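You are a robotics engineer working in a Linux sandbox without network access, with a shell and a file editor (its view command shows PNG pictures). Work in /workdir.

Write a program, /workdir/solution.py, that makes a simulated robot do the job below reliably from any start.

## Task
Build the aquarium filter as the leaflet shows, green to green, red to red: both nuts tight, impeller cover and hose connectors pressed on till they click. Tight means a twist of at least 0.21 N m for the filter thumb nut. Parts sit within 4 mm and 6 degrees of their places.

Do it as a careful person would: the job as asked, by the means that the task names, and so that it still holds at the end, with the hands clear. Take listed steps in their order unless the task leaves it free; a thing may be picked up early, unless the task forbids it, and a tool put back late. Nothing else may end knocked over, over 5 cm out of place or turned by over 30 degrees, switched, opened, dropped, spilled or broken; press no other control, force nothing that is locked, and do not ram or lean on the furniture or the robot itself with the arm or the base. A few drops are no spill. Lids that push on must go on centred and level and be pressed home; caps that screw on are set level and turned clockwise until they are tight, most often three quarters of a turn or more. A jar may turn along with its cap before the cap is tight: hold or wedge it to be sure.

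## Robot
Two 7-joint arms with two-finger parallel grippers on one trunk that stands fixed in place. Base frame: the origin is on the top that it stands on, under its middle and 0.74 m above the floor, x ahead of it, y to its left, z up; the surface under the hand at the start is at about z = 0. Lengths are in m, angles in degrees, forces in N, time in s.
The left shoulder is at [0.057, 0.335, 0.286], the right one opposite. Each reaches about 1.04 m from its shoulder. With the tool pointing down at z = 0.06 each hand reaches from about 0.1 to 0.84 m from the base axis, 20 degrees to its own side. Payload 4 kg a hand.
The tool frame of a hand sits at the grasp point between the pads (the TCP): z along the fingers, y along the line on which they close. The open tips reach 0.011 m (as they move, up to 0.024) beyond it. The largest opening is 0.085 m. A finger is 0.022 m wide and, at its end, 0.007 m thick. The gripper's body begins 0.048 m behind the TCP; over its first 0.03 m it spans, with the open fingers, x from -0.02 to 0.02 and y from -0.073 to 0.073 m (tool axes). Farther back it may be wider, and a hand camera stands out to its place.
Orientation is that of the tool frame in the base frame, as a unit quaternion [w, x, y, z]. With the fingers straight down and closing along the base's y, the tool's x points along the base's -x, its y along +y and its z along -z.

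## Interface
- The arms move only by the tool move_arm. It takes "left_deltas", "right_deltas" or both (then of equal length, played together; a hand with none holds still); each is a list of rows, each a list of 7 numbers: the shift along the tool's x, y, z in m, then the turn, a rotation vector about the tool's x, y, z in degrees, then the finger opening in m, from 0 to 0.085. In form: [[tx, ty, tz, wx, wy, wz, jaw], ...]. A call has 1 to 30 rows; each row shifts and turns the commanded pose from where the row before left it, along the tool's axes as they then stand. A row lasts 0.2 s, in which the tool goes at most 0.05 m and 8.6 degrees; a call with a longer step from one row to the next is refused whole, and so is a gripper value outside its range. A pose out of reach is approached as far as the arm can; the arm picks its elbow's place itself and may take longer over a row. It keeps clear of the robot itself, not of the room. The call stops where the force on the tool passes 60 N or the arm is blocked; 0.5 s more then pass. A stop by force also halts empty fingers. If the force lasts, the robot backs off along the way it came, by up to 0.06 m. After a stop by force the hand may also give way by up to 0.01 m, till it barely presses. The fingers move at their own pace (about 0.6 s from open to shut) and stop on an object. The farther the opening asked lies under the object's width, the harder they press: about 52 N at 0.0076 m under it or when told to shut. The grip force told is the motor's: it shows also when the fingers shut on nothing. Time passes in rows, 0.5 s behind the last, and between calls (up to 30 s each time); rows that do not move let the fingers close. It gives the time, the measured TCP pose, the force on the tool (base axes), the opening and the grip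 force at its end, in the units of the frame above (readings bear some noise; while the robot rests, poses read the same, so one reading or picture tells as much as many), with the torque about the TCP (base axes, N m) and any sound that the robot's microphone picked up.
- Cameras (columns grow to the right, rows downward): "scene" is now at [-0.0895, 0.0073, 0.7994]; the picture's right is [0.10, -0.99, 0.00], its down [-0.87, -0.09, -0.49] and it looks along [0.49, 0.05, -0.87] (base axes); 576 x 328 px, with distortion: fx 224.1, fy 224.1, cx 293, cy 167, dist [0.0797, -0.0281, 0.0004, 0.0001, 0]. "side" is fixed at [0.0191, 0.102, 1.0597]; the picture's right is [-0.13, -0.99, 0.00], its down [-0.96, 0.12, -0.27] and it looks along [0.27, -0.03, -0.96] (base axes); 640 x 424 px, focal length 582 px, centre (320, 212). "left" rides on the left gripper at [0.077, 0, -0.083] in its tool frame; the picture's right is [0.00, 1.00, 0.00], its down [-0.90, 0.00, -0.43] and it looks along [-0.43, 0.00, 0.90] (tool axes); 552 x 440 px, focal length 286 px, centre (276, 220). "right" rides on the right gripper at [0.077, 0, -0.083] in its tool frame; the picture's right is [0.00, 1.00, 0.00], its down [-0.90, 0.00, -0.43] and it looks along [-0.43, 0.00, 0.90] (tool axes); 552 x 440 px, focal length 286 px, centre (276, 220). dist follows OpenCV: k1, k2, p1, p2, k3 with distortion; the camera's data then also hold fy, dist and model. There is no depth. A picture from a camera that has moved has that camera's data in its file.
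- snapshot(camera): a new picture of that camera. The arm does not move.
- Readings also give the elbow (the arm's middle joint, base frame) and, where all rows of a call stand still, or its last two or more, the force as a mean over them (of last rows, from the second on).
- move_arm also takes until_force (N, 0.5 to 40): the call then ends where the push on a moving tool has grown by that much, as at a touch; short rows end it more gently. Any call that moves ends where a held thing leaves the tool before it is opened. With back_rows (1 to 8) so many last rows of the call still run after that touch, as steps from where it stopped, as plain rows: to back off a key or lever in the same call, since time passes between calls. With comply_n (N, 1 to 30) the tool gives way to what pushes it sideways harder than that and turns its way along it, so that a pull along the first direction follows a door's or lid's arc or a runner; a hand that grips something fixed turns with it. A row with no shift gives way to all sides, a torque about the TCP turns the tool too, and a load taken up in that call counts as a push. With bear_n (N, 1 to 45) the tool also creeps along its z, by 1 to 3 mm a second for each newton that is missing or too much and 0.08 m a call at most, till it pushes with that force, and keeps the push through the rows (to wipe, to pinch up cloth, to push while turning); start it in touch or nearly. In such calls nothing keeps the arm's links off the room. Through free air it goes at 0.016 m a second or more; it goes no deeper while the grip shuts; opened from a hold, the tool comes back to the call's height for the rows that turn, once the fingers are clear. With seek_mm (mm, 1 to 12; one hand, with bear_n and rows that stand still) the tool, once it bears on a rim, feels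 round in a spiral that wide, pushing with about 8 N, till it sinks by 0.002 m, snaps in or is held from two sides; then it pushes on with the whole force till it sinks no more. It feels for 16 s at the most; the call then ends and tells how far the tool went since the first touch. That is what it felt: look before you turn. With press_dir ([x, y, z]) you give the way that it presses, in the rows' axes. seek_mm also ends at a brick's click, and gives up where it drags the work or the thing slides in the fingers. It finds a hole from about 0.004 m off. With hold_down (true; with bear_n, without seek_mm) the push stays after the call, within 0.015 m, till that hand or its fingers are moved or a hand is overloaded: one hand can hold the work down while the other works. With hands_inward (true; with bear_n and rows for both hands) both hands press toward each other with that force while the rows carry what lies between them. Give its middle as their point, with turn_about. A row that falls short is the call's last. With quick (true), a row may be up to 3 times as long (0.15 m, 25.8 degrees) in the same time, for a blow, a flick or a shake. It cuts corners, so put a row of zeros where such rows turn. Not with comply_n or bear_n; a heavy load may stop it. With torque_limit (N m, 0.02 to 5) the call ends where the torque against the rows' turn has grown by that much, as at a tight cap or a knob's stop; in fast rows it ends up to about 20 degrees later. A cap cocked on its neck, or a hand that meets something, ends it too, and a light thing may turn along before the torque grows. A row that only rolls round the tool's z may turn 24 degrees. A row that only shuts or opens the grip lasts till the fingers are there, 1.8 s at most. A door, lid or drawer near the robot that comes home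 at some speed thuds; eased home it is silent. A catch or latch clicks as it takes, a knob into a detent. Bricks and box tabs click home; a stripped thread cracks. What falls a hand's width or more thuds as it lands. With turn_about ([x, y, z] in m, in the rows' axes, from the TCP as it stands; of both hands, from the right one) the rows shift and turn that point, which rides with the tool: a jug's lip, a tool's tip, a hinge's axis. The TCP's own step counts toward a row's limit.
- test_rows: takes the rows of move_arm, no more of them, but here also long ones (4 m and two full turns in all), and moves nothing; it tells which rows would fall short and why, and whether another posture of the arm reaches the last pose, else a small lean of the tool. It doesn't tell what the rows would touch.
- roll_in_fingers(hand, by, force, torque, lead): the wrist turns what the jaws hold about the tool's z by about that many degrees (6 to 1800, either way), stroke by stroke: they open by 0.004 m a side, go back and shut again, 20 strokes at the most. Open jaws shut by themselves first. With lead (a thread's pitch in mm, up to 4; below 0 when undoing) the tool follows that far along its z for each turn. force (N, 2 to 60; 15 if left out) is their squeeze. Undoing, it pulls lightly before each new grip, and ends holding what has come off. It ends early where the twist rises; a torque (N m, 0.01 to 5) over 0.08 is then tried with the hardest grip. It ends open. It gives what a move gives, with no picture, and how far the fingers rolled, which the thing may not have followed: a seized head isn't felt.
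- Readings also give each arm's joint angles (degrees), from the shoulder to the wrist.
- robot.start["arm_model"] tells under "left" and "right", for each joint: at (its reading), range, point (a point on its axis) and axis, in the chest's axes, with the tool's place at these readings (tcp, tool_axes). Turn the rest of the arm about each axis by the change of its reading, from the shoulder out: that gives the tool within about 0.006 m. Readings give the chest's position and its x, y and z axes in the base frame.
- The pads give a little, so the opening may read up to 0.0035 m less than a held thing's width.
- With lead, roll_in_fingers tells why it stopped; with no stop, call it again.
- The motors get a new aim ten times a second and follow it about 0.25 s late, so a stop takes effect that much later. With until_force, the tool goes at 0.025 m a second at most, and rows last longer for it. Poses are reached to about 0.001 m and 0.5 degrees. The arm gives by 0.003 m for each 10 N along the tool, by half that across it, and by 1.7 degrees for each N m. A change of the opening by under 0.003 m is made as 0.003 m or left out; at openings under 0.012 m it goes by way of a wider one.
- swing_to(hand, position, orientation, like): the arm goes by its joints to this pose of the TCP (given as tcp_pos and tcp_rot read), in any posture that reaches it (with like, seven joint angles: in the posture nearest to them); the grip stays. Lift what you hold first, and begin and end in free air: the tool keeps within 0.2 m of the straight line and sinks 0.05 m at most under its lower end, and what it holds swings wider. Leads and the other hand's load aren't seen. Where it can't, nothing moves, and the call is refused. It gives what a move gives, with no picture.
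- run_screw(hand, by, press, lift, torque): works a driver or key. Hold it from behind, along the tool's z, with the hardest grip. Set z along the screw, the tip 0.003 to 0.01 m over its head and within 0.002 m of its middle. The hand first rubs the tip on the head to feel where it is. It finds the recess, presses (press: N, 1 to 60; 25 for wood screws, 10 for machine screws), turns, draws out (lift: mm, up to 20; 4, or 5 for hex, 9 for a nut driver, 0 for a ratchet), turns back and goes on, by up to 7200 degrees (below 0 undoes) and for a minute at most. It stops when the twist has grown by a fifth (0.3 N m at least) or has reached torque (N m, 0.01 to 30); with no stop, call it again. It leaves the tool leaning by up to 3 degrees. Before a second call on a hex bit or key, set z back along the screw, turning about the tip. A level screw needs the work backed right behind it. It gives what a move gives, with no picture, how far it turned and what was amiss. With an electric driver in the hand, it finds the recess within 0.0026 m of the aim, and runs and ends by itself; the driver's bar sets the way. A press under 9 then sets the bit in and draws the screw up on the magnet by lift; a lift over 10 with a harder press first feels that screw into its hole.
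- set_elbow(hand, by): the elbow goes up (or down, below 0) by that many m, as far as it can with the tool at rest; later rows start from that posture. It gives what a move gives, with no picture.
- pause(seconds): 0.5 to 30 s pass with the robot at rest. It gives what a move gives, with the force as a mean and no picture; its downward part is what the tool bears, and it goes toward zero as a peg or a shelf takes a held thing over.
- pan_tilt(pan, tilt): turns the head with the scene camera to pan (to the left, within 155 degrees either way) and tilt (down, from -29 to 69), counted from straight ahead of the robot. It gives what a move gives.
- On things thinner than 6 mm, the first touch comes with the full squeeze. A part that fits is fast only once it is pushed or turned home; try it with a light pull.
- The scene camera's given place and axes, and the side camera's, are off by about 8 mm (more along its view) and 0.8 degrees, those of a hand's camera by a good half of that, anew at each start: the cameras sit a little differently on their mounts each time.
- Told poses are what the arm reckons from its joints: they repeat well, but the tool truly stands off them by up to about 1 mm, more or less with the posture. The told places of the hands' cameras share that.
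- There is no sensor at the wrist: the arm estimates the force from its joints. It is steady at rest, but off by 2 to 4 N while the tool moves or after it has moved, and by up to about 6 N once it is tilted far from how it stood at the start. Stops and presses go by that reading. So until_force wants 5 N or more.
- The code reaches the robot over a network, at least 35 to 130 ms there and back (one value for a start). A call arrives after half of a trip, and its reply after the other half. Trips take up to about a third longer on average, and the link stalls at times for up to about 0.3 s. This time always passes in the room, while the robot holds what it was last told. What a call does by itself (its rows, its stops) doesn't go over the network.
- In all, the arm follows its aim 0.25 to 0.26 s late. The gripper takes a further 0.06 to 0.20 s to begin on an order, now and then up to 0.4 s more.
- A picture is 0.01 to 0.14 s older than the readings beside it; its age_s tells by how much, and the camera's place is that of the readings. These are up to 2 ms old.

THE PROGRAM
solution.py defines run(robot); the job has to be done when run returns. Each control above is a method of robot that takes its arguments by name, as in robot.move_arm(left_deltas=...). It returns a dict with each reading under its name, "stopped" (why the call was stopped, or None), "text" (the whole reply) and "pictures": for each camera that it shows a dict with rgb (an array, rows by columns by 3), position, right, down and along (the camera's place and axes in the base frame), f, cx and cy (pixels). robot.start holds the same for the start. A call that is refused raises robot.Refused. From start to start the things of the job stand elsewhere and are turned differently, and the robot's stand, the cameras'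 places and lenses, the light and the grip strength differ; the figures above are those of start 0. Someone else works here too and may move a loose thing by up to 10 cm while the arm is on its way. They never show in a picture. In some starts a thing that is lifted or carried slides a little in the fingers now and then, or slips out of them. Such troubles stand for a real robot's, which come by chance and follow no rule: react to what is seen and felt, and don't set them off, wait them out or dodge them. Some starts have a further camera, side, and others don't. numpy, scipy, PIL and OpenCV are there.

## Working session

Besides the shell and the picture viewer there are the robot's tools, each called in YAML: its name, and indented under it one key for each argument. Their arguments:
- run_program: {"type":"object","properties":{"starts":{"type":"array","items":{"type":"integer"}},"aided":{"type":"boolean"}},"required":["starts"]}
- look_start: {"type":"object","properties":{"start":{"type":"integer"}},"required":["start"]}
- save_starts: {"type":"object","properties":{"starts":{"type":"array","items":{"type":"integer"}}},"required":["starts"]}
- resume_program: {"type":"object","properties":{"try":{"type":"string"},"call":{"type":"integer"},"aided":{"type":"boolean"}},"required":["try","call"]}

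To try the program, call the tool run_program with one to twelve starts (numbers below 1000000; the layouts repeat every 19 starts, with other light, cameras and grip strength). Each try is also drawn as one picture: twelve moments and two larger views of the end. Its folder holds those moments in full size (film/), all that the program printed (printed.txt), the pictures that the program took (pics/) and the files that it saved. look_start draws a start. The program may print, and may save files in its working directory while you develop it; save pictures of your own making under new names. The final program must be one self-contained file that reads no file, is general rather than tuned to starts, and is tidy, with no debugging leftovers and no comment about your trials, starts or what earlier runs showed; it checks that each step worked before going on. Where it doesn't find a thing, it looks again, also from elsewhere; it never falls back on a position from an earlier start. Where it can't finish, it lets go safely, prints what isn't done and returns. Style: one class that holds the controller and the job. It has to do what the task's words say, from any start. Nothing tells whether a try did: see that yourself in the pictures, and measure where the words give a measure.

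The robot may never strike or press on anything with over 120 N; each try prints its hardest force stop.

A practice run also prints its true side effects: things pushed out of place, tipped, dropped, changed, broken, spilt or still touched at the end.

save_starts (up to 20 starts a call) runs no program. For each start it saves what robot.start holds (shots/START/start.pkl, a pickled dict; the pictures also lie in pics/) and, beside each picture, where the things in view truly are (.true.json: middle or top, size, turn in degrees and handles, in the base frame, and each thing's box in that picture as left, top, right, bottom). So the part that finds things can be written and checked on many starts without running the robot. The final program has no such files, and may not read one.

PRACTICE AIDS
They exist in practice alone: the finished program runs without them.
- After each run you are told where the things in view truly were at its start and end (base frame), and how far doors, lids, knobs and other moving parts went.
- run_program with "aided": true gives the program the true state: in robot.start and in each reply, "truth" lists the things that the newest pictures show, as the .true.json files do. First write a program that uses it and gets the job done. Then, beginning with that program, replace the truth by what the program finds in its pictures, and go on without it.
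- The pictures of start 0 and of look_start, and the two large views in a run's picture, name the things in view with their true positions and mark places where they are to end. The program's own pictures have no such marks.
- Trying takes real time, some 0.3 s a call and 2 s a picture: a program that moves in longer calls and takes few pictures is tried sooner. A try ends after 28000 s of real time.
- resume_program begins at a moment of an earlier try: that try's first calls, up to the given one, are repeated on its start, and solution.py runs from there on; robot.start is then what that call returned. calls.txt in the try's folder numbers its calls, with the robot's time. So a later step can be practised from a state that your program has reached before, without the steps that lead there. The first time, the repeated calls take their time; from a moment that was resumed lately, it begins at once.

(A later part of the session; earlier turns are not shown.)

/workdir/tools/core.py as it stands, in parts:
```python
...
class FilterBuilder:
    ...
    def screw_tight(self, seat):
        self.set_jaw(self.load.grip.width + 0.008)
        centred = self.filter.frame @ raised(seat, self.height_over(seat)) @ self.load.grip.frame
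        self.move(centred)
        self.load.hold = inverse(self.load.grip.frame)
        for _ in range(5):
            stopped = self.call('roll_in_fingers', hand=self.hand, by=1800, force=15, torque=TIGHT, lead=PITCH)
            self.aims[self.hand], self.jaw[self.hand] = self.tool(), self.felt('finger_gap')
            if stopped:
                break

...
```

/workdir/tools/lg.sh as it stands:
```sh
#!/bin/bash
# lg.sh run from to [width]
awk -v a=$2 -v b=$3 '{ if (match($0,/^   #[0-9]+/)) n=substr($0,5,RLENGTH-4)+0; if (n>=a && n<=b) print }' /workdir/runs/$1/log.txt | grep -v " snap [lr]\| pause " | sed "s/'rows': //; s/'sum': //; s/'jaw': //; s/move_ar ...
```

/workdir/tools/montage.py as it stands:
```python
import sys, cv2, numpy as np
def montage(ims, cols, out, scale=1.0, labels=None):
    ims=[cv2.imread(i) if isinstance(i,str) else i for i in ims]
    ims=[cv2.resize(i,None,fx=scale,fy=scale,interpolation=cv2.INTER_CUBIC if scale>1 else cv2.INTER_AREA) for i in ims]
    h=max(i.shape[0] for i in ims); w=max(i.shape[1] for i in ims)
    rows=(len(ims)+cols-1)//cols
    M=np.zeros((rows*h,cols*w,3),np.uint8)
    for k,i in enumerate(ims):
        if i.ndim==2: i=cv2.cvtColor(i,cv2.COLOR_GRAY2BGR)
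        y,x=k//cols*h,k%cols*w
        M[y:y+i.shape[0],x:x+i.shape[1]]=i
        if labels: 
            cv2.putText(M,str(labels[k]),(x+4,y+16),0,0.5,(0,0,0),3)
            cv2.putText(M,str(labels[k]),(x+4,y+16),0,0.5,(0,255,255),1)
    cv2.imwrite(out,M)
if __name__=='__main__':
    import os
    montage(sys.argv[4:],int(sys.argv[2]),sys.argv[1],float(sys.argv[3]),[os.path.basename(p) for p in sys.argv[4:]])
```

View /workdir/view/a.png

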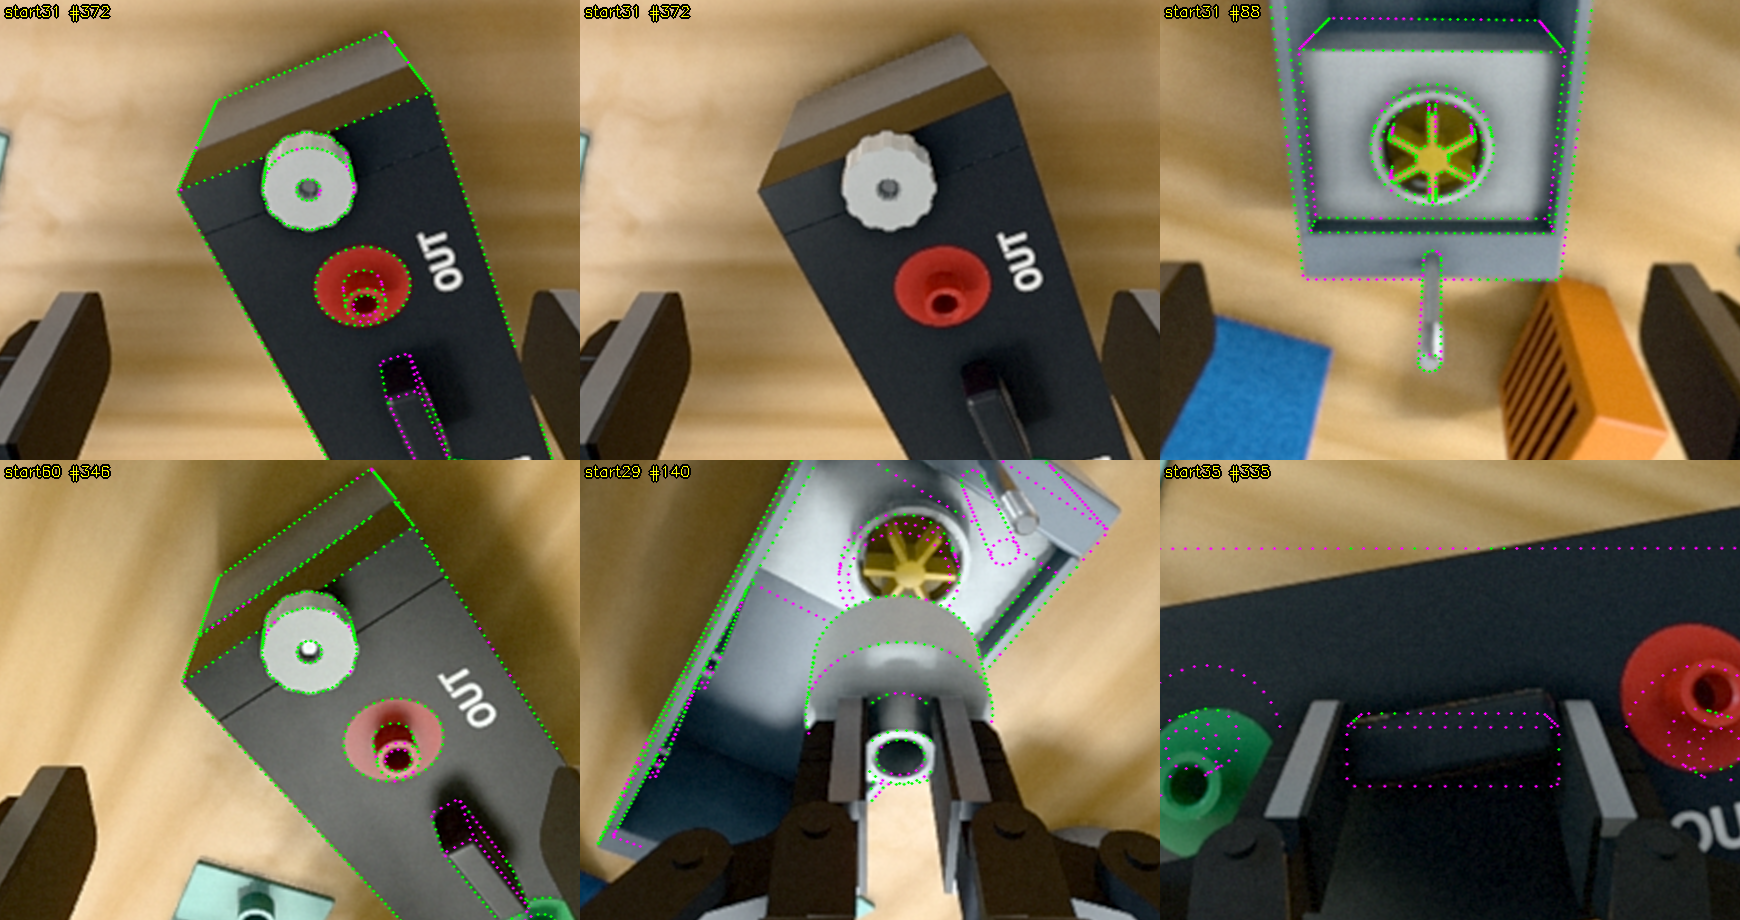

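```bash
cd /workdir && tools/lg.sh 012_start35 316 349 230 | grep -v "^ at" | head -36; echo; tools/lg.sh 012_start31 196 240 200 | head -50
```

```text
track case score 0.53 fill 0.99 n 189 (0.07 -0.03 0.03 | -0.00 -0.02 0.11) [225.0 -64.9 -0.6 yaw -72.0 tilt 0.2] ERR -0.0 0.2 -0.6 tilt 0/0
confirm black foam score 0.77 fill 0.99 n 84 (-2.63 -0.11 -0.21 | -0.17 1.86 -0.10) off [ 2.6 0.1 -0.2] tilt 1.9 ERR 0.9 0.2 -1.3 tilt 2/0
===== lid #316
pick lid left lean 30 fits True cost 3.3 cpu 44
 #317 t553 l {2, [-0.4, 0.2, -48.2], 61.0} -> [200.6, 11.0, 199.3] F [-0.1, -0.1, -0.5] gap 61.1 0N 
 #318 t556 swing_to l {[0.251, -0.404, 0.2]} -> [251.1, -404.0, 199.3] F [-1.0, 0.3, 0.5] gap 61.1 0N 
 #319 t557 l {2, [-33.6, 0.0, 58.2], 61.0} -> [251.2, -404.2, 132.9] F [0.7, 0.8, -0.4] gap 61.1 0N 
track lid score 0.74 fill 0.98 n 286 (-0.24 -1.49 -0.26 | 0.01 -0.01 0.09) [251.4 -409.2 -0.3 yaw -179.9 tilt 0.0] ERR -0.6 0.8 -0.5 tilt 0/0
 #322 t559 l {2, [-24.0, -0.2, 38.4, 0.0, 0.0, -0.1], 61.0} -> [251.3, -402.2, 87.1] F [-0.1, 0.3, 1.5] gap 61.1 0N 
track lid score 0.71 fill 0.94 n 304 (-0.19 -0.06 0.35 | 0.01 -0.03 0.05) [251.6 -409.2 0.1 yaw -179.8 tilt 0.1] ERR -0.4 0.8 -0.2 tilt 0/0
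 #325 t561 l {1, [-1.4, -0.2, 2.3, 0.0, 0.0, -0.1], 61.0} -> [251.9, -401.6, 84.7] F [-0.5, 0.3, 1.5] gap 61.1 0N 
 #326 t563 l {'until_force': 8, 6, [-11.0, -0.0, 19.0], 61.0} -> [251.5, -402.1, 62.4] F [0.7, 0.8, 1.5] gap 61.1 0N 
 #327 t564 l {1, [0.0, 0.0, 0.0], 36.0} -> [251.8, -402.0, 62.8] F [2.1, 1.9, 1.0] gap 44.0 36N 
 #328 t566 l {3, [15.0, 0.0, -26.0], 36.0} -> [251.1, -401.8, 92.6] F [0.3, 0.9, -1.5] gap 44.0 35N 
load lid score 0.68 fill 0.93 n 329 tries 1 change (-0.03 -0.06 -0.30 | -0.20 -0.08 -0.04) ERR 0.4 1.2 -0.3 tilt 0/0
 #331 t569 l {6, [93.7, 0.1, -162.0], 36.0} -> [251.7, -401.4, 279.4] F [0.6, 0.3, -1.1] gap 44.0 35N 
 #332 t577 swing_to l {[0.218, -0.067, 0.28]} -> [218.2, -66.8, 280.0] F [0.1, 0.0, -4.1] gap 45.9 42N the right upper arm leant on something, up to 11 N {'the right upper arm leant on something, up to 11 N': ''}
 #333 t578 l {2, [-31.5, -0.2, 54.6], 36.0} -> [218.4, -66.0, 216.7] F [-0.1, 1.3, -3.3] gap 45.9 42N 
load lid score 0.17 fill 0.70 n 356 tries 2 change (0.05 0.31 0.32 | 0.25 5.45 -0.04) ERR 2.1 0.8 -0.3 tilt 5/6
SETBACK #335 the lid is askew in the fingers
 #337 t583 swing_to l {[0.218, -0.066, 0.217]} -> [218.4, -66.2, 217.1] F [0.0, 1.1, -3.7] gap 45.9 42N 
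SETBACK #337 there is no place to set the lid down
 #339 t586 swing_to l {[0.218, -0.066, 0.217]} -> [218.4, -66.2, 217.1] F [-0.1, 1.2, -3.6] gap 45.9 42N 
SETBACK #339 there is no place to set the lid down
 #341 t588 swing_to l {[0.218, -0.066, 0.217]} -> [218.4, -66.2, 217.1] F [-0.2, 1.1, -3.5] gap 45.9 42N 
SETBACK #341 there is no place to set the lid down
 #343 t591 swing_to l {[0.218, -0.066, 0.217]} -> [218.4, -66.2, 217.1] F [-0.1, 1.2, -3.5] gap 45.9 43N 
SETBACK #343 there is no place to set the lid down
 #345 t593 swing_to l {[0.218, -0.066, 0.217]} -> [218.4, -66.2, 217.1] F [-0.1, 1.2, -3.5] gap 45.9 42N 
SETBACK #345 there is no place to set the lid down
 #347 t596 swing_to l {[0.218, -0.066, 0.217]} -> [218.4, -66.2, 217.1] F [-0.1, 1.2, -3.5] gap 45.9 42N 
SETBACK #347 there is no place to set the lid down
 #349 t598 swing_to l {[0.218, -0.066, 0.217]} -> [218.4, -66.2, 217.1] F [0.0, 1.2, -3.5] gap 45.9 42N 
END ['grid #152: the grid is not home', 'grid #188: the right hand finds no way', 'lid #335: the lid is askew in the fingers', 'lid #337: there is no place to set the lid down', 'lid #339: there is no place to set the lid down', '

 #196 t373 r {3, [-0.1, 0.0, -30.0], 75.7} -> [377.5, 154.2, 112.3] F [-0.1, -1.0, -2.5] gap 78.8 19N 
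load carbon cartridge score 0.74 fill 0.78 n 137 tries 1 change (0.29 -0.09 -0.78 | -0.14 0.02 0.22) ERR 0.8 -0.8 -0.7 tilt 0/0
 #199 t376 r {4, [-0.3, 0.0, -127.4], 75.7} -> [377.3, 153.7, 239.7] F [0.5, 0.3, -2.7] gap 78.8 20N 
 #200 t381 swing_to r {[0.231, 0.031, 0.24]} -> [231.6, 30.3, 240.3] F [0.6, 0.1, -1.3] gap 78.8 20N 
 #201 t382 r {1, [-0.3, -0.1, 25.7], 75.7} -> [231.3, 30.7, 214.2] F [-0.4, -0.1, -1.0] gap 78.8 20N 
load carbon cartridge score 0.78 fill 0.71 n 137 tries 1 change (-0.12 0.14 0.20 | 0.03 0.11 -0.26) ERR -0.3 -0.5 -0.6 tilt 0/0
track case score 0.66 fill 0.99 n 325 (0.15 -0.06 0.21 | -0.00 0.01 0.04) [209.8 22.0 0.7 yaw 21.7 tilt 0.1] ERR 0.7 0.0 0.7 tilt 0/0
 #204 t384 r {1, [0.3, -0.0, 25.6, -0.0, -0.1, 0.2], 75.7} -> [231.4, 31.0, 188.7] F [-0.1, -0.7, -0.6] gap 78.8 20N 
load carbon cartridge score 0.78 fill 0.72 n 137 tries 1 change (0.00 0.04 -0.04 | 0.02 0.03 0.04) ERR -0.2 -0.5 -0.6 tilt 0/0
track case score 0.69 fill 0.99 n 320 (-0.09 -0.13 -0.17 | 0.01 0.00 0.06) [209.7 21.8 0.5 yaw 21.8 tilt 0.1] ERR 0.6 -0.2 0.5 tilt 0/0
 #207 t386 r {1, [-0.1, 0.1, 4.2, -0.0, -0.0, -0.1], 75.7} -> [231.3, 30.9, 185.0] F [-0.1, -1.6, -0.1] gap 78.8 20N 
 at (-0.33 -0.19 95.46 | -0.05 0.31 -0.13)
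 #208 t390 r {'until_force': 6, 13, [0.0, 0.0, 12.5], 75.7} -> [231.0, 30.3, 170.9] F [0.1, -0.5, -1.3] gap 78.8 21N 
 at (0.23 0.40 81.36 | 0.06 0.29 -0.13)
 #209 t393 r {'until_force': 9, 26, [0.1, 0.0, 76.4], 75.7} -> [231.7, 31.3, 142.0] F [1.4, -2.5, 0.5] gap 78.8 20N STOP row 13 (right hand): force 
 at (-0.78 -0.47 52.46 | -0.05 0.31 -0.13)
SETBACK #209 the carbon cartridge sticks
 #211 t398 r {'until_force': 15, 13, [0.2, -0.1, -50.0], 75.7} -> [231.2, 30.5, 191.4] F [1.2, -0.3, -2.6] gap 78.8 20N 
 #212 t399 r {2, [0.2, -0.1, -48.0], 75.7} -> [231.1, 30.6, 239.7] F [0.2, -0.8, -3.0] gap 78.8 20N 
 #213 t400 swing_to r {[0.232, 0.031, 0.24]} -> [231.1, 30.6, 239.5] F [0.2, -0.9, -3.1] gap 78.8 19N 
 #214 t401 r {1, [-0.2, -0.1, 25.5], 75.7} -> [231.5, 30.6, 213.7] F [0.9, 0.3, -1.4] gap 78.8 19N 
load carbon cartridge score 0.80 fill 0.76 n 137 tries 1 change (0.03 -0.01 -0.15 | -0.09 -0.05 0.06) ERR -0.3 -0.3 -0.5 tilt 0/0
track case score 0.76 fill 0.99 n 324 (-0.22 0.23 -0.04 | -0.00 0.01 0.05) [209.5 21.9 0.5 yaw 21.9 tilt 0.1] ERR 0.3 -0.0 0.5 tilt 0/0
 #217 t403 r {1, [-0.2, -0.2, 26.2, 0.1, 0.0, -0.1], 75.7} -> [231.3, 31.0, 188.4] F [-0.4, -0.5, -1.1] gap 78.8 20N 
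load carbon cartridge score 0.80 fill 0.76 n 137 tries 1 change (0.02 0.01 -0.02 | -0.00 0.02 0.02) ERR -0.2 -0.4 -1.4 tilt 0/0
track case score 0.72 fill 0.97 n 320 (0.24 -0.15 -0.12 | 0.00 -0.00 -0.03) [209.7 21.9 0.3 yaw 21.8 tilt 0.1] ERR 0.6 -0.1 0.3 tilt 0/0
 #220 t406 r {1, [0.2, 0.2, 4.1, 0.0, -0.0, 0.0], 75.7} -> [231.5, 31.0, 183.8] F [1.6, 1.2, 0.6] gap 78.8 20N 
 at (-0.53 0.01 94.58 | 0.04 0.28 -0.24)
 #221 t409 r {'until_force': 6, 12, [0.0, 0.0, 11.6], 75.7} -> [231.3, 30.2, 172.5] F [1.8, -2.1, -0.2] gap 78.8 20N 
 at (-0.03 0.66 83.28 | 0.04 0.28 -0.24)
 #222 t412 r {'until_force': 9, 27, [0.0, 0.2, 78.3], 75.7} -> [231.7, 31.2, 142.0] F [0.2, -0.8, 1.3] gap 78.8 20N STOP row 13 (right hand): force 
 at (-0.72 -0.15 52.78 | 0.04 0.28 -0.24)
SETBACK #222 the carbon cartridge sticks
 #224 t417 r {'until_force': 15, 13, [0.2, -0.1, -50.0], 75.7} -> [230.8, 30.8, 191.1] F [0.8, -0.4, -3.5] gap 78.8 20N 
 #225 t418 r {2, [0.2, -0.1, -48.0], 75.7} -> [231.8, 30.3, 239.6] F [0.4, -0.4, -2.4] gap 78.8 20N 
 #226 t419 swing_to r {[0.232, 0.031, 0.24]} -> [231.7, 30.4, 239.9] F [0.5, -0.5, -1.9] gap 78.8 19N 
 #227 t420 r {1, [-0.2, -0.1, 25.8], 75.7} -> [231.0, 31.1, 214.1] F [1.1, -1.1, -0.9] gap 78.8 20N 
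load carbon cartridge score 0.77 fill 0.69 n 137 tries 1 change (-0.01 -0.01 -0.05 | -0.02 -0.00 0.02) ERR -0.7 -0.7 -0.7 tilt 0/0
track case score 0.70 fill 0.99 n 327 (-0.16 0.44 0.12 | 0.00 0.01 -0.08) [209.4 22.2 0.5 yaw 21.7 tilt 0.1] ERR 0.3 0.3 0.5 tilt 0/0
 #230 t422 r {1, [-0.1, -0.3, 25.9, 0.0, -0.0, 0.1], 75.7} -> [230.8, 30.9, 188.4] F [0.4, -0.9, -1.2] gap 78.8 20N 
load carbon cartridge score 0.78 fill 0.75 n 137 tries 1 change (0.01 -0.01 -0.01 | -0.01 0.01 0.01) ERR -0.7 -0.2 -1.0 tilt 0/0
track case score 0.73 fill 0.99 n 320 (-0.05 -0.39 -0.22 | 0.00 -0.01 0.07) [209.5 21.9 0.2 yaw 21.8 tilt 0.1] ERR 0.4 -0.1 0.2 tilt 0/0
 #233 t424 r {1, [-0.1, 0.4, 4.2, 0.0, -0.0, -0.1], 75.7} -> [230.8, 31.3, 184.3] F [0.2, -1.6, -1.6] gap 78.8 20N 
 at (-0.21 -0.45 95.25 | 0.08 0.29 -0.25)
 #234 t428 r {'until_force': 6, 13, [0.0, 0.0, 12.2], 75.7} -> [230.9, 30.6, 172.6] F [1.7, -0.6, -0.9] gap 78.8 20N 
 at (-0.02 0.22 83.54 | 0.08 0.29 -0.25)
 #235 t434 r {'until_force': 9, 27, [0.1, 0.2, 78.5], 75.7} -> [230.9, 30.9, 94.0] F [0.9, -0.4, -2.3] gap 78.8 20N 
 at (-0.01 -0.14 4.95 | 0.08 0.29 -0.25)
 #236 t436 r {'until_force': 6, 9, [0.0, 0.0, 6.9], 75.7} -> [231.1, 31.1, 88.0] F [2.1, -1.6, 1.6] gap 78.8 20N 
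 at (-0.10 -0.29 -1.06 | 0.06 0.18 -0.25)
```

```bash
cd /workdir && grep -h "roll_in" runs/012_start*/log.txt | sed "s/roll_in_fingers//; s/{'by[^}]*}//; s/{'the fingers.*//" | cut -c1-330 | head -30
```

```text
   #438 t737  l  -> [223.3, -217.2, 140.1] F [-0.2, 1.7, -0.5] M [-0.41, 0.09, 0.01] gap 41.5 0N  stops so far: 1, the hardest at 62 N | fingers rolled: 980.0 | strokes: 6 {'stops so far': '1, the hardest at 62 N', 'fingers rolled': 980.0, 'strokes': 6}
   #439 t808  l  -> [224.4, -217.8, 138.8] F [-1.1, 1.1, 0.8] M [-0.01, -0.08, 0.12] gap 41.5 0N  stops so far: 1, the hardest at 62 N | fingers rolled: 900.0 | strokes: 6 {'stops so far': '1, the hardest at 62 N', 'fingers rolled': 900.0, 'strokes': 6}
   #440 t846  l  -> [224.2, -217.5, 138.8] F [1.1, 0.1, 0.8] M [0.09, 0.27, 0.02] gap 42.0 0N STOP stops so far: 1, the hardest at 62 N | fingers rolled: 270.0 | strokes: 4 | stopped: the twist at the wrist rose to the torque asked for {'stops so far': '1, the hardest at 62 N', 'fingers rolled': 270.0, 'strokes': 4}
   #365 t700  r  -> [311.6, 62.4, 140.8] F [0.7, -1.3, -0.7] M [0.07, 0.27, 0.03] gap 41.5 0N  fingers rolled: 980.0 | strokes: 6 {'fingers rolled': 980.0, 'strokes': 6}
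   #366 t761  r  -> [314.1, 61.2, 139.5] F [1.0, -0.4, -0.2] M [0.05, 0.26, -0.05] gap 41.3 0N  fingers rolled: 481.0 | strokes: 7 {'fingers rolled': 481.0, 'strokes': 7}
   #367 t836  r  -> [314.9, 61.1, 138.0] F [2.1, -0.7, -1.7] M [0.02, 0.37, -0.03] gap 41.5 0N STOP fingers rolled: 712.0 | strokes: 7 | stopped: the twist at the wrist rose to the torque asked for {'fingers rolled': 712.0, 'strokes': 7}
   #421 t718  r  -> [285.4, -360.6, 139.7] F [-0.5, 0.8, -0.7] M [-0.26, -0.11, -0.07] gap 40.5 0N  fingers rolled: 880.0 | strokes: 6 {'fingers rolled': 880.0, 'strokes': 6}
   #422 t790  r  -> [285.2, -360.7, 137.9] F [-0.6, -0.1, -0.8] M [-0.04, -0.05, -0.01] gap 40.5 0N  fingers rolled: 910.0 | strokes: 6 {'fingers rolled': 910.0, 'strokes': 6}
   #423 t839  r  -> [285.1, -360.4, 136.3] F [-0.9, -1.2, -1.5] M [-0.05, -0.12, -0.11] gap 40.5 0N STOP fingers rolled: 379.0 | strokes: 5 | stopped: the twist at the wrist rose to the torque asked for {'fingers rolled': 379.0, 'strokes': 5}
   #457 t961  r  -> [282.3, -140.3, 134.5] F [-0.9, -1.0, -1.3] M [0.03, -0.04, 0.14] gap 40.5 0N  fingers rolled: 930.0 | strokes: 6 {'fingers rolled': 930.0, 'strokes': 6}
   #458 t1021  r  -> [282.0, -140.0, 132.7] F [0.0, 0.4, -1.3] M [-0.13, 0.01, -0.01] gap 39.3 0N  fingers rolled: 720.0 | strokes: 5 {'fingers rolled': 720.0, 'strokes': 5}
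   #459 t1073  r  -> [280.9, -139.8, 131.5] F [-1.8, 0.9, 0.1] M [-0.23, -0.45, -0.09] gap 40.0 0N STOP fingers rolled: 501.0 | strokes: 5 | stopped: the twist at the wrist rose to the torque asked for {'fingers rolled': 501.0, 'strokes': 5}
   #376 t698  l  -> [351.2, 42.8, 139.5] F [0.1, -0.8, 0.4] M [0.05, -0.08, 0.12] gap 41.7 0N  fingers rolled: 890.0 | strokes: 6 {'fingers rolled': 890.0, 'strokes': 6}
   #377 t771  l  -> [351.8, 42.7, 136.8] F [0.6, 0.7, 0.3] M [-0.07, -0.03, 0.11] gap 41.2 0N  fingers rolled: 900.0 | strokes: 6 {'fingers rolled': 900.0, 'strokes': 6}
   #378 t821  l  -> [351.4, 42.3, 135.2] F [0.5, 0.0, 1.7] M [0.08, 0.02, 0.16] gap 40.3 0N STOP fingers rolled: 373.0 | strokes: 5 | stopped: the twist at the wrist rose to the torque asked for {'fingers rolled': 373.0, 'strokes': 5}
   #464 t808  r  -> [294.4, -150.3, 137.5] F [-0.1, -1.0, 0.1] M [-0.08, 0.09, 0.05] gap 40.4 0N  fingers rolled: 930.0 | strokes: 6 {'fingers rolled': 930.0, 'strokes': 6}
   #465 t868  r  -> [293.6, -150.4, 135.7] F [0.2, -1.4, 0.0] M [0.21, 0.02, -0.05] gap 40.4 0N  fingers rolled: 720.0 | strokes: 5 {'fingers rolled': 720.0, 'strokes': 5}
   #466 t921  r  -> [294.0, -150.6, 133.1] F [0.5, -0.9, -1.0] M [0.05, 0.14, 0.15] gap 40.4 0N STOP fingers rolled: 501.0 | strokes: 5 | stopped: the twist at the wrist rose to the torque asked for {'fingers rolled': 501.0, 'strokes': 5}
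   #520 t1041  l  -> [276.9, -148.2, 151.5] F [2.6, 0.1, 1.3] M [0.05, 0.25, -0.11] gap 13.2 52N STOP fingers rolled: 271.0 | strokes: 3 | stopped: the grip shut on nothing {'fingers rolled': 271.0, 'strokes': 3}
   #339 t611  r  -> [319.0, 11.9, 140.0] F [-1.2, -0.2, -0.4] M [0.0, -0.12, 0.13] gap 41.0 0N  fingers rolled: 950.0 | strokes: 6 {'fingers rolled': 950.0, 'strokes': 6}
   #340 t671  r  -> [317.1, 12.5, 138.8] F [0.5, 1.3, -1.9] M [-0.11, -0.07, 0.13] gap 41.0 0N  fingers rolled: 720.0 | strokes: 5 {'fingers rolled': 720.0, 'strokes': 5}
   #341 t723  r  -> [319.3, 11.9, 138.9] F [-1.6, 0.5, -2.6] M [-0.06, -0.18, 0.03] gap 40.6 0N STOP fingers rolled: 476.0 | strokes: 5 | stopped: the twist at the wrist rose to the torque asked for {'fingers rolled': 476.0, 'strokes': 5}
   #413 t916  l  -> [150.4, 97.8, 140.4] F [-0.8, 0.0, 0.5] M [-0.02, 0.0, 0.07] gap 41.0 0N  fingers rolled: 930.0 | strokes: 6 {'fingers rolled': 930.0, 'strokes': 6}
   #414 t989  l  -> [151.2, 100.4, 138.1] F [0.2, 0.3, -0.5] M [-0.16, 0.19, 0.08] gap 41.0 0N  fingers rolled: 900.0 | strokes: 6 {'fingers rolled': 900.0, 'strokes': 6}
   #415 t1028  l  -> [151.6, 101.2, 137.0] F [-1.1, 0.9, 1.0] M [-0.11, -0.18, 0.03] gap 40.6 0N STOP fingers rolled: 321.0 | strokes: 4 | stopped: the twist at the wrist rose to the torque asked for {'fingers rolled': 321.0, 'strokes': 4}
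```

```bash
cd /workdir && tools/lg.sh 012_start32 446 506 210 | grep -v "^ at" | head -56
```

```text
load nut score 0.61 fill 0.99 n 113 tries 1 change (0.17 0.07 -0.17 | -0.08 -0.11 0.01) ERR 2.0 -0.2 1.4 tilt 0/1
track case score 0.75 fill 0.97 n 419 (-0.10 -0.11 -0.67 | 0.06 -0.01 0.05) [285.5 -250.6 -0.2 yaw -89.7 tilt 0.2] ERR 0.4 0.3 -0.2 tilt 0/0
 #448 t869 r {1, [-0.3, -0.2, 26.8, 0.1, 0.2, -0.1], 23.0} -> [283.5, -140.4, 156.4] F [-1.0, -0.4, 1.2] gap 28.0 30N 
load nut score 0.60 fill 0.99 n 112 tries 1 change (-0.08 0.00 0.05 | -0.04 0.21 0.00) ERR 1.7 -0.4 1.4 tilt 1/1
track case score 0.64 fill 0.94 n 335 (0.14 0.13 0.11 | -0.04 -0.01 0.14) [285.6 -250.7 -0.1 yaw -89.6 tilt 0.1] ERR 0.5 0.2 -0.1 tilt 0/0
 #451 t871 r {1, [0.1, 0.1, 3.9, 0.0, -0.2, -0.1], 23.0} -> [283.9, -140.3, 152.0] F [0.6, 0.8, 0.2] gap 28.0 30N 
 #452 t873 r {'until_force': 6, 12, [0.1, 0.0, 11.3], 23.0} -> [283.7, -140.5, 149.5] F [-1.1, 0.0, 0.0] gap 28.0 30N STOP row 8 (right hand): force 
 #453 t891 r {'bear_n': 8, 'press_dir': [0.0076525807026240076, 0.002857041735164895, 0.999966637104016], 'seek_mm': 2.5, 5, [0.0, 0.0, 0.0], 23.0} -> [284.3, -140.7, 140.6] F [-5.8, 4.6, 8.0] gap 27.5 28N the 
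 #454 t892 r {1, [-0.0, -0.0, -1.8], 23.0} -> [284.4, -140.7, 140.6] F [-5.2, 6.1, 3.7] gap 27.5 28N 
 #455 t894 r {1, [0.0, 0.0, 0.0], 35.0} -> [284.4, -140.7, 140.6] F [0.2, 1.6, -0.1] gap 35.5 0N 
 #456 t894 r {1, [0.2, 0.2, 1.5, -0.3, 0.5, 0.2], 35.0} -> [286.1, -142.3, 137.7] F [-0.4, 1.5, 0.6] gap 35.5 0N 
 #457 t961 roll_in_fingers r {'by': 1800, 'force': 15, 'torque': 0.3, 'lead': 2} -> [282.3, -140.3, 134.5] F [-0.9, -1.0, -1.3] gap 40.5 0N fingers rolled: 930.0 | strokes: 6 {'fingers rolled': 930.0, 'strokes'
 TRUTH #458 black filter foam now [0.283, -0.171, 0.051] -89.0 0 was [0.287, -0.171, 0.051]
 #458 t1021 roll_in_fingers r {'by': 1800, 'force': 15, 'torque': 0.3, 'lead': 2} -> [282.0, -140.0, 132.7] F [0.0, 0.4, -1.3] gap 39.3 0N fingers rolled: 720.0 | strokes: 5 {'fingers rolled': 720.0, 'strokes':
 TRUTH #459 filter grid now [0.282, -0.198, 0.051] -89.0 0 was [0.286, -0.198, 0.051]
 #459 t1073 roll_in_fingers r {'by': 1800, 'force': 15, 'torque': 0.3, 'lead': 2} -> [280.9, -139.8, 131.5] F [-1.8, 0.9, 0.1] gap 40.0 0N STOP fingers rolled: 501.0 | strokes: 5 | stopped: the twist at the wri
 TRUTH #460 filter thumb nut now [0.281, -0.14, 0.114] 145.0 0 was [0.285, -0.361, 0.114]
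 #460 t1074 r {1, [0.0, 0.0, 0.0], 47.0} -> [280.9, -139.8, 131.5] F [-1.8, 0.9, 0.1] gap 47.3 0N 
 #461 t1076 r {3, [0.3, 0.1, -30.0], 47.0} -> [281.1, -140.1, 161.3] F [-0.1, -0.1, -1.4] gap 47.3 0N 
 #462 t1077 r {1, [0.3, 0.1, -30.0], 85.0} -> [281.5, -140.0, 191.2] F [-1.1, 0.6, -1.3] gap 85.3 0N 
track case score 0.81 fill 0.99 n 222 (-0.39 -2.61 0.08 | -0.01 0.01 0.75) [283.0 -250.4 0.0 yaw -88.8 tilt 0.1] ERR -0.1 -0.4 0.0 tilt 0/0
confirm nut score 0.75 fill 0.99 n 91 (-0.17 0.88 3.23 | 0.20 0.80 0.00) off [0.9 0.2 3.2] tilt 0.8 ERR -0.4 -1.4 3.8 tilt 1/0 BAD
SETBACK #464 the nut is not home
 #466 t1083 r {'until_force': 15, 13, [0.4, 0.0, -50.0], 85.0} -> [281.5, -139.5, 240.9] F [0.3, 1.4, -1.1] gap 85.3 0N 
 #467 t1083 r {1, [0.0, 0.0, 0.0], 85.0} -> [281.5, -139.6, 240.8] F [0.3, 1.3, -1.1] gap 85.3 0N 
pick nut left lean 0 fits True cost 2.8 cpu 58
 #468 t1093 swing_to r {[0.25, -0.7, 0.42]} -> [249.8, -700.1, 420.2] F [-0.3, 0.2, -0.9] gap 85.3 0N 
 #469 t1099 swing_to l {[0.28, -0.141, 0.2]} -> [279.9, -141.1, 200.3] F [-0.4, -0.3, 0.1] gap 84.8 0N 
 #470 t1100 l {1, [0.1, -0.1, -7.3], 45.0} -> [280.6, -141.7, 207.9] F [-0.1, -1.3, -1.9] gap 44.7 0N 
track nut score 0.79 fill 0.99 n 79 (-0.62 -0.88 0.17 | -0.25 -0.64 -0.01) [281.8 -141.4 109.5 yaw 121.2 tilt 1.0] ERR 0.7 -1.5 4.0 tilt 1/0 BAD
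 #473 t1102 l {2, [0.6, -0.2, 44.8, 0.3, -0.6, 0.0], 45.0} -> [281.8, -142.1, 162.0] F [-0.7, -0.8, 0.6] gap 44.7 0N 
track nut score 0.71 fill 0.99 n 101 (-0.43 0.63 -0.16 | 0.58 -0.15 -0.00) [281.5 -142.1 109.4 yaw 121.2 tilt 0.4] ERR 0.5 -2.2 3.9 tilt 0/0 BAD
 #476 t1104 l {1, [0.5, 0.4, 3.2, -0.6, -0.2, 0.0], 45.0} -> [280.9, -142.2, 159.1] F [-0.8, -1.6, 0.9] gap 44.7 0N 
 #477 t1106 l {'until_force': 8, 6, [0.1, 0.1, 22.0], 45.0} -> [281.7, -142.4, 137.0] F [-0.4, -0.8, -0.4] gap 44.7 0N 
 #478 t1107 l {1, [0.0, 0.0, 0.0], 23.0} -> [281.6, -142.4, 136.9] F [-0.2, -0.6, -0.3] gap 27.5 30N 
 TRUTH #479 filter case now [0.283, -0.242, 0.074] -89.0 7 was [0.285, -0.25, 0.06]
 TRUTH #479 filter impeller now [0.285, -0.311, 0.059] 151.0 7 was [0.286, -0.32, 0.054]
 TRUTH #479 filter grid now [0.283, -0.242, 0.065] -89.0 7 was [0.282, -0.198, 0.051]
 TRUTH #479 filter grid now [0.282, -0.189, 0.071] -89.0 8 was [0.283, -0.242, 0.065]
 TRUTH #479 black filter foam now [0.282, -0.162, 0.074] -89.0 7 was [0.283, -0.171, 0.051]
 TRUTH #479 blue filter foam now [0.283, -0.215, 0.068] 91.0 7 was [0.286, -0.224, 0.051]
 TRUTH #479 carbon cartridge now [0.284, -0.265, 0.062] 91.0 7 was [0.286, -0.275, 0.051]
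 TRUTH #479 filter lid now [0.283, -0.246, 0.112] -89.0 7 was [0.285, -0.25, 0.098]
 TRUTH #479 impeller cover now [0.284, -0.314, 0.082] -48.0 7 was [0.285, -0.321, 0.077]
 #479 t1108 l {3, [-0.1, -0.2, -30.0], 23.0} -> [281.1, -141.9, 164.2] F [-0.1, -4.4, -9.9] gap 28.0 31N 
load nut score 0.59 fill 0.99 n 109 tries 1 change (1.01 0.04 1.60 | 0.17 -4.67 0.00) ERR 0.9 -1.3 1.9 tilt 5/7
 TRUTH #482 filter case now [0.282, -0.227, 0.093] -89.0 17 was [0.283, -0.242, 0.074]
 TRUTH #482 filter impeller now [0.284, -0.293, 0.065] 152.0 18 was [0.285, -0.311, 0.059]
 TRUTH #482 filter grid now [0.282, -0.226, 0.084] -89.0 17 was [0.282, -0.189, 0.071]
 TRUTH #482 filter grid now [0.282, -0.175, 0.1] -89.0 18 was [0.282, -0.226, 0.084]
 TRUTH #482 black filter foam now [0.282, -0.148, 0.108] -89.0 17 was [0.282, -0.162, 0.074]
 TRUTH #482 blue filter foam now [0.282, -0.2, 0.092] 91.0 17 was [0.283, -0.215, 0.068]
 TRUTH #482 carbon cartridge now [0.283, -0.248, 0.077] 91.0 17 was [0.284, -0.265, 0.062]
 TRUTH #482 filter lid now [0.282, -0.238, 0.129] -89.0 17 was [0.283, -0.246, 0.112]
 TRUTH #482 impeller cover now [0.283, -0.299, 0.088] -47.0 17 was [0.284, -0.314, 0.082]
 #482 t1111 l {2, [-0.4, -0.5, -35.8], 23.0} -> [281.1, -141.4, 202.1] F [-0.4, -2.9, -9.6] gap 28.5 32N 
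```

```bash
cd /workdir && grep -n "green" runs/012_start37/log.txt | cut -c1-200 | head; tools/lg.sh 012_start37 468 540 200 | grep -v "^ at\|TRUTH" | head -40;  grep -h "leant\|touch" runs/012_start*/log.txt | sed 's/.*N  *the/the/' | cut -c1-100 | sort | uniq -c | head
```

```text
61:stock 29s case [280.8 -28.8 0.0 yaw -82.1 tilt 0.1]; lid [446.1 -225.7 0.0 yaw 90.5 tilt 0.0]; carbon cartridge [140.0 -18.1 0.0 yaw 131.5 tilt 0.0]; blue foam [401.8 -35.5 -0.3 yaw -70.9 tilt 0.0]
723:   TRUTH #489 green hose connector now [0.328, -1.153, -0.627] 125.0 39 was [0.273, -0.209, 0.011]
726:   TRUTH #490 green hose connector now [0.611, -1.561, -0.716] -61.0 0 was [0.328, -1.153, -0.627]
794:stock 6s nut [654.1 -654.5 13.5 yaw 40.7 tilt 90.2]; nut [380.1 446.0 13.5 yaw -85.2 tilt 90.2]; green connector LOST;
 #468 t923 r {3, [0.0, 0.1, -30.0], 47.4} -> [294.2, -151.1, 163.3] F [0.0, -0.8, -0.2] gap 47.6 0N 
 #469 t925 r {1, [0.0, 0.1, -30.0], 85.0} -> [294.6, -151.1, 193.4] F [-0.4, -1.2, 0.6] gap 85.2 0N 
track case score 0.76 fill 0.99 n 572 (0.94 0.13 -0.21 | 0.02 -0.03 -0.63) [282.6 -40.9 -0.1 yaw -83.9 tilt 0.1] ERR 0.7 1.0 -0.1 tilt 0/0
confirm nut score 0.77 fill 0.99 n 85 (1.54 1.45 4.20 | 0.16 0.30 0.00) off [ 1.5 -1.5 4.2] tilt 0.3 ERR -0.9 -1.1 3.4 tilt 0/0 BAD
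SETBACK #471 the nut is not home
 #473 t931 r {'until_force': 15, 13, [0.0, 0.2, -50.0], 85.0} -> [294.9, -150.9, 242.7] F [0.4, -1.5, -1.5] gap 85.2 0N 
 #474 t931 r {1, [0.0, 0.0, 0.0], 85.0} -> [295.0, -151.0, 242.6] F [0.4, -1.6, -1.5] gap 85.2 0N 
pick nut right lean 0 fits True cost 3.9 cpu 52
 #475 t940 swing_to r {[0.293, -0.152, 0.2]} -> [293.0, -152.2, 199.5] F [-0.3, -1.4, 1.2] gap 85.2 0N 
 #476 t941 r {1, [0.0, 0.0, -7.9], 45.0} -> [292.8, -152.5, 208.1] F [-0.3, -1.9, 0.5] gap 45.2 0N 
track nut score 0.74 fill 0.99 n 80 (-3.56 -0.80 0.12 | -0.49 -0.22 -0.00) [295.5 -149.4 110.0 yaw -143.9 tilt 0.4] ERR 1.5 1.6 3.5 tilt 0/0 BAD
 #479 t943 r {2, [3.6, -0.6, 44.9, 0.5, -0.2, 0.0], 45.0} -> [295.5, -150.5, 163.1] F [-0.1, -1.4, -0.3] gap 45.2 0N 
track nut score 0.72 fill 0.99 n 101 (-0.28 0.06 -0.27 | 0.65 -0.02 -0.00) [295.8 -149.2 109.7 yaw -143.9 tilt 0.3] ERR 1.7 1.8 3.2 tilt 0/0 BAD
 #482 t945 r {1, [0.3, -0.2, 3.3, -0.7, -0.0, 0.0], 45.0} -> [295.5, -149.1, 159.5] F [-0.2, -0.6, 0.0] gap 45.2 0N 
 #483 t947 r {'until_force': 8, 6, [0.0, -0.1, 22.0], 45.0} -> [295.7, -149.2, 137.4] F [-1.1, -2.0, 0.0] gap 45.2 0N 
 #484 t948 r {1, [0.0, 0.0, 0.0], 23.0} -> [295.5, -149.1, 137.5] F [-0.8, -1.7, -0.1] gap 27.6 20N 
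 #485 t949 r {3, [-0.0, 0.2, -30.0], 23.0} -> [296.0, -149.5, 167.8] F [0.7, 0.2, -11.8] gap 28.0 21N 
load nut score 0.56 fill 0.99 n 105 tries 1 change (-0.50 0.09 3.36 | -0.15 -2.29 0.00) ERR 1.7 1.4 2.1 tilt 2/7
 #488 t952 r {1, [-0.1, 0.2, -32.3], 23.0} -> [295.6, -150.0, 200.7] F [0.5, -2.2, -11.0] gap 28.0 23N 
 #489 t954 swing_to r {[0.294, -0.151, 0.2]} -> [296.3, -148.9, 204.4] F [0.3, -1.7, 0.0] gap 22.8 0N STOP heard: thud, thud, thud, thud | stopped (right hand): the held thing left the tool; the comma
SETBACK #489 stopped (right hand): the held thing left the tool; the commanded pose is now the measured one
 #491 t956 r {1, [0.0, 0.0, 0.0], 85.0} -> [296.2, -149.2, 203.9] F [0.2, -1.6, 0.0] gap 85.2 0N 
pick nut left lean 0 fits True cost 4.9 cpu 52
 #492 t962 swing_to r {[0.25, -0.7, 0.42]} -> [249.9, -700.4, 419.8] F [0.8, -1.9, -0.7] gap 85.2 0N 
 #493 t969 swing_to l {[0.182, -0.205, 0.24]} -> [181.5, -204.9, 240.0] F [1.3, 1.6, 1.3] gap 85.2 0N 
 #494 t971 l {5, [-0.0, -0.0, 142.0], 45.0} -> [181.5, -205.1, 97.8] F [2.1, -0.1, 1.3] gap 45.2 0N 
track nut score 0.74 fill 0.99 n 80 (0.01 -0.92 0.54 | 0.00 -0.00 0.00) [181.6 -203.9 0.5 yaw 180.0 tilt 0.0] ERR 0.6 1.1 0.0 tilt 0/0
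 #497 t973 l {2, [-0.0, -0.9, 44.5, -0.0, -0.0, -0.0], 45.0} -> [181.6, -203.5, 53.4] F [1.9, 1.1, 0.9] gap 45.2 0N 
track nut score 0.62 fill 0.99 n 102 (-0.22 0.10 0.77 | 0.00 -0.00 0.00) [181.9 -204.0 1.3 yaw 180.0 tilt 0.0] ERR 0.9 1.0 0.8 tilt 0/0
 #500 t975 l {1, [0.2, 0.1, 2.2, -0.0, -0.0, -0.0], 45.0} -> [181.7, -204.6, 51.5] F [1.4, 1.4, 0.7] gap 45.2 0N 
 #501 t976 l {'until_force': 8, 6, [0.0, -0.0, 22.0], 45.0} -> [181.4, -203.8, 29.3] F [1.7, 0.5, 1.3] gap 45.2 0N 
 #502 t978 l {1, [0.0, 0.0, 0.0], 23.0} -> [181.4, -203.8, 29.2] F [1.7, 0.4, 1.5] gap 27.6 21N 
 #503 t979 l {3, [-0.0, 0.0, -30.0], 23.0} -> [182.1, -203.9, 59.7] F [2.0, 0.3, -0.8] gap 27.6 20N 
load nut score 0.59 fill 0.99 n 104 tries 1 change (0.59 0.03 -0.55 | 0.03 0.07 -0.00) ERR 1.3 0.4 1.2 tilt 0/0
 #506 t982 l {5, [-0.0, 0.0, -140.7], 23.0} -> [181.6, -203.6, 200.2] F [1.2, 0.7, 1.2] gap 27.6 21N 
 #507 t983 swing_to l {[0.294, -0.151, 0.2]} -> [294.1, -150.0, 200.9] F [1.4, 2.8, 1.8] gap 27.6 20N 
 #508 t984 l {1, [0.1, 0.1, 17.9], 23.0} -> [294.4, -150.4, 182.3] F [2.0, 1.0, 0.7] gap 27.6 21N 
load nut score 0.61 fill 0.99 n 96 tries 1 change (0.24 0.13 -0.38 | 0.05 0.39 0.01) ERR 2.3 0.5 1.7 tilt 0/0
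track case score 0.47 fill 0.89 n 504 (-1.01 -8.59 -0.63 | -0.08 -0.01 0.82) [274.0 -40.8 -0.7 yaw -83.1 tilt 0.2] ERR -3.8 32.1 -0.7 tilt 0/0 BAD
 #511 t986 l {1, [-7.0, -1.2, 27.0, -0.1, -0.5, -0.8], 23.0} -> [286.6, -150.3, 155.3] F [1.7, 0.5, 0.7] gap 27.6 20N 
      1    #146 t273 move_arm l {'bear_n': 8, 'press_dir': [0.1341845677495474, 0.011345233128668012, 0.9908
      1    #199 t346 move_arm l {'bear_n': 8, 'press_dir': [0.11401961453716514, 0.005048226343260219, 0.993
      1    #225 t449 move_arm l {'bear_n': 8, 'press_dir': [0.1123485308188441, 0.006199307365091795, 0.9936
      1    #361 t634 move_arm r {'bear_n': 8, 'press_dir': [0.004327092716488905, 0.0031703844316131324, 0.9
      1    #372 t633 move_arm l {'bear_n': 8, 'press_dir': [0.007860941705142397, -0.0028649907951160966, 0.
      1    #409 t849 move_arm l {'bear_n': 8, 'press_dir': [0.04037753895909436, 0.0021353040935666494, 0.99
      1 the left tool went since the first touch: [-0.0003, -0.0021, -0.0003] {'the left tool went since the
      1 the left tool went since the first touch: [-0.0009, -0.0022, -0.0001] {'the left tool went since the
      1 the left tool went since the first touch: [-0.001, 0.0036, -0.0008] {'the left tool went since the f
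      1 the left tool went since the first touch: [-0.0018, 0.0056, -0.0058] {'the left tool went since the 
```

```bash
cd /workdir && grep -h "STOP" runs/012_start29/log.txt | grep -v "changed by as much" | cut -c1-420 | head -4; echo; grep -h "TRUTH.*connector" runs/012_start{31,32,36}/log.txt | cut -c1-150; grep -h "^pick" runs/012_start*/log.txt | awk '{$NF="";$(NF-1)="";$(NF-2)="";$(NF-3)=""; print}' | sed 's/left \|right //' | sort | uniq -c; cat tools/dbg1.py tools/lib.py
```

```text
   #146 t273 move_arm l {'bear_n': 8, 'press_dir': [0.1341845677495474, 0.011345233128668012, 0.9908914105304999], 'seek_mm': 2.5, 'rows': 5, 'sum': [0.0, 0.0, 0.0, 0.0, 0.0, 0.0], 'jaw': 10.0} -> [228.8, -169.9, 114.0] F [0.9, 1.3, 1.9] M [-0.32, 0.06, 0.16] gap 14.8 27N STOP the left tool went since the first touch: [0.0007, -0.0032, -0.0065] | stopped in row 5 (left hand): it sank and bears again, or is held from 
   #199 t346 move_arm l {'bear_n': 8, 'press_dir': [0.11401961453716514, 0.005048226343260219, 0.9934656727394184], 'seek_mm': 2.5, 'rows': 5, 'sum': [0.0, 0.0, 0.0, 0.0, 0.0, 0.0], 'jaw': 10.0} -> [226.8, -176.6, 114.1] F [0.1, 0.4, 0.4] M [0.1, -0.05, 0.06] gap 15.7 34N STOP the left tool went since the first touch: [-0.0004, -0.0022, -0.0063] | stopped in row 5 (left hand): it sank and bears again, or is held from
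   #204 t352 move_arm l {'bear_n': 45, 'press_dir': [0.10928482723354516, -0.0011688216816421945, 0.9940097888815835], 'rows': 5, 'sum': [0.0, 0.0, 0.0, 0.0, 0.0, 0.0], 'jaw': 10.0} -> [227.3, -179.6, 105.4] F [-3.2, 2.8, -0.5] M [-0.1, -0.21, 0.01] gap 15.1 32N STOP heard: snap | stops so far: 1, the hardest at 62 N | stopped in row 3 (left hand): the force on the tool passed its limit at 62 N (the readings are from
   #440 t846 roll_in_fingers l {'by': 1800, 'force': 15, 'torque': 0.3, 'lead': 2} -> [224.2, -217.5, 138.8] F [1.1, 0.1, 0.8] M [0.09, 0.27, 0.02] gap 42.0 0N STOP stops so far: 1, the hardest at 62 N | fingers rolled: 270.0 | strokes: 4 | stopped: the twist at the wrist rose to the torque asked for {'stops so far': '1, the hardest at 62 N', 'fingers rolled': 270.0, 'strokes': 4}

      6 pick black foam lean 0 fits True    
      1 pick black foam lean 15 fits True    
      1 pick black foam lean 45 fits False    
      8 pick blue foam lean 0 fits True    
      7 pick carbon cartridge lean 0 fits True    
      2 pick carbon cartridge lean 15 fits True    
     17 pick cover lean 0 fits True    
      1 pick cover lean 20 fits False    
      1 pick cover lean 45 fits False    
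     15 pick grid lean 0 fits True    
      8 pick grid lean 15 fits True    
     12 pick impeller lean 0 fits True    
      1 pick impeller lean 45 fits False    
      6 pick lid lean 0 fits True    
      1 pick lid lean 15 fits True    
      1 pick lid lean 30 fits True    
     25 pick nut lean 0 fits True    
      1 pick nut lean 20 fits False    
from plan1 import *
def why(s,name,idx=0,remove=True):
    b=cached(s)
    p=[p for p in b.parts if p.name==name][idx]
    if remove:
      for n,x,z in LEAFLET:
        if n==name: break
        q=[q for q in b.parts if q.name==n][0]; b.parts=[r for r in b.parts if r is not q]; b.filter.sort=with_part(b.filter.sort,q.sort,pose(x*MM,0,z*MM))
    print(s,name,fmt(p.frame))
    for grip in sorted(p.sort.grips,key=lambda g:g.lean):
        tools=[p.frame@t@grip.frame for t in p.sort.twins]
        for k,t in enumerate(tools):
            if not points_down(t): continue
            t2=raised(t,max(0,MM-lowest(gripper(grip.width),t))); whole=gripper(min(OPEN,grip.width+.018),True)
            if lowest(whole,t2)<0: continue
            fr=[raised(t2,h) for h in (0,.02,.05,.1,.17)]
            parts={q.name:clearance(whole,fr,np.pad(carry(q.frame,q.sort.skin),((0,0),(0,1)))).min() for q in b.standing(p)}
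            parts['clutter']=clearance(whole,fr,b.clutter).min(); parts['frame']=clearance(whole,fr,b.frame_balls()).min()-BODY_MARGIN
            print('  ',grip.lean,grip.fits,k,fmt(t2),[round(b.stances(h,[t2],0.16)[1].min(),1) for h in HANDS],{n:round(c/MM) for n,c in parts.items() if c<.01})
if __name__=='__main__':
  for a in sys.argv[1:]:
    s,name=a.split(':'); why(int(s),name)
import glob,os,sys,pickle,json
sys.path.insert(0,'/workdir/tools')
from montage import montage
SRC=''.join(open(f).read() for f in sorted(glob.glob('/workdir/src/[a-y]_*.py')))
if open('/workdir/tools/core.py').read()!=SRC: open('/workdir/tools/core.%d'%os.getpid(),'w').write(SRC); os.rename('/workdir/tools/core.%d'%os.getpid(),'/workdir/tools/core.py')
from core import *
import core
def draw(view,items,scale=2,crop=None,gain=1.3,hiders=True):
    im=np.clip(view.image[...,::-1],0,255)/255.; im=(255*im**(1/gain)).astype(np.uint8)
    pts=[]
    for form,frame in items:
        p=probe(form,frame,view,view.hiders if hiders else [],2)
        if p is not None: pts.append((p.pixels,(p.weight*(np.abs(p.offset)<0.8)).max(1)))
    x0,y0,x1,y1=0,0,im.shape[1],im.shape[0]
    if crop and pts:
        a=np.concatenate([p for p,_ in pts]); c=(a.min(0)+a.max(0))/2; h=max(a.max(0)-a.min(0))/2+12
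        x0,y0=c-h; scale=crop/(2*h); size=(crop,crop)
    else: size=(int(x1*scale),int(y1*scale))
    im=cv2.warpAffine(im,np.array([[scale,0,-x0*scale],[0,scale,-y0*scale]]),size,flags=cv2.INTER_CUBIC)
    for p,w in pts:
        for q,k in zip(p,w): cv2.circle(im,tuple(np.rint((q-[x0,y0])*scale*16).astype(int)),16,(0,255,0) if k>0.4 else (255,0,255),-1,cv2.LINE_AA,4)
    return im
```

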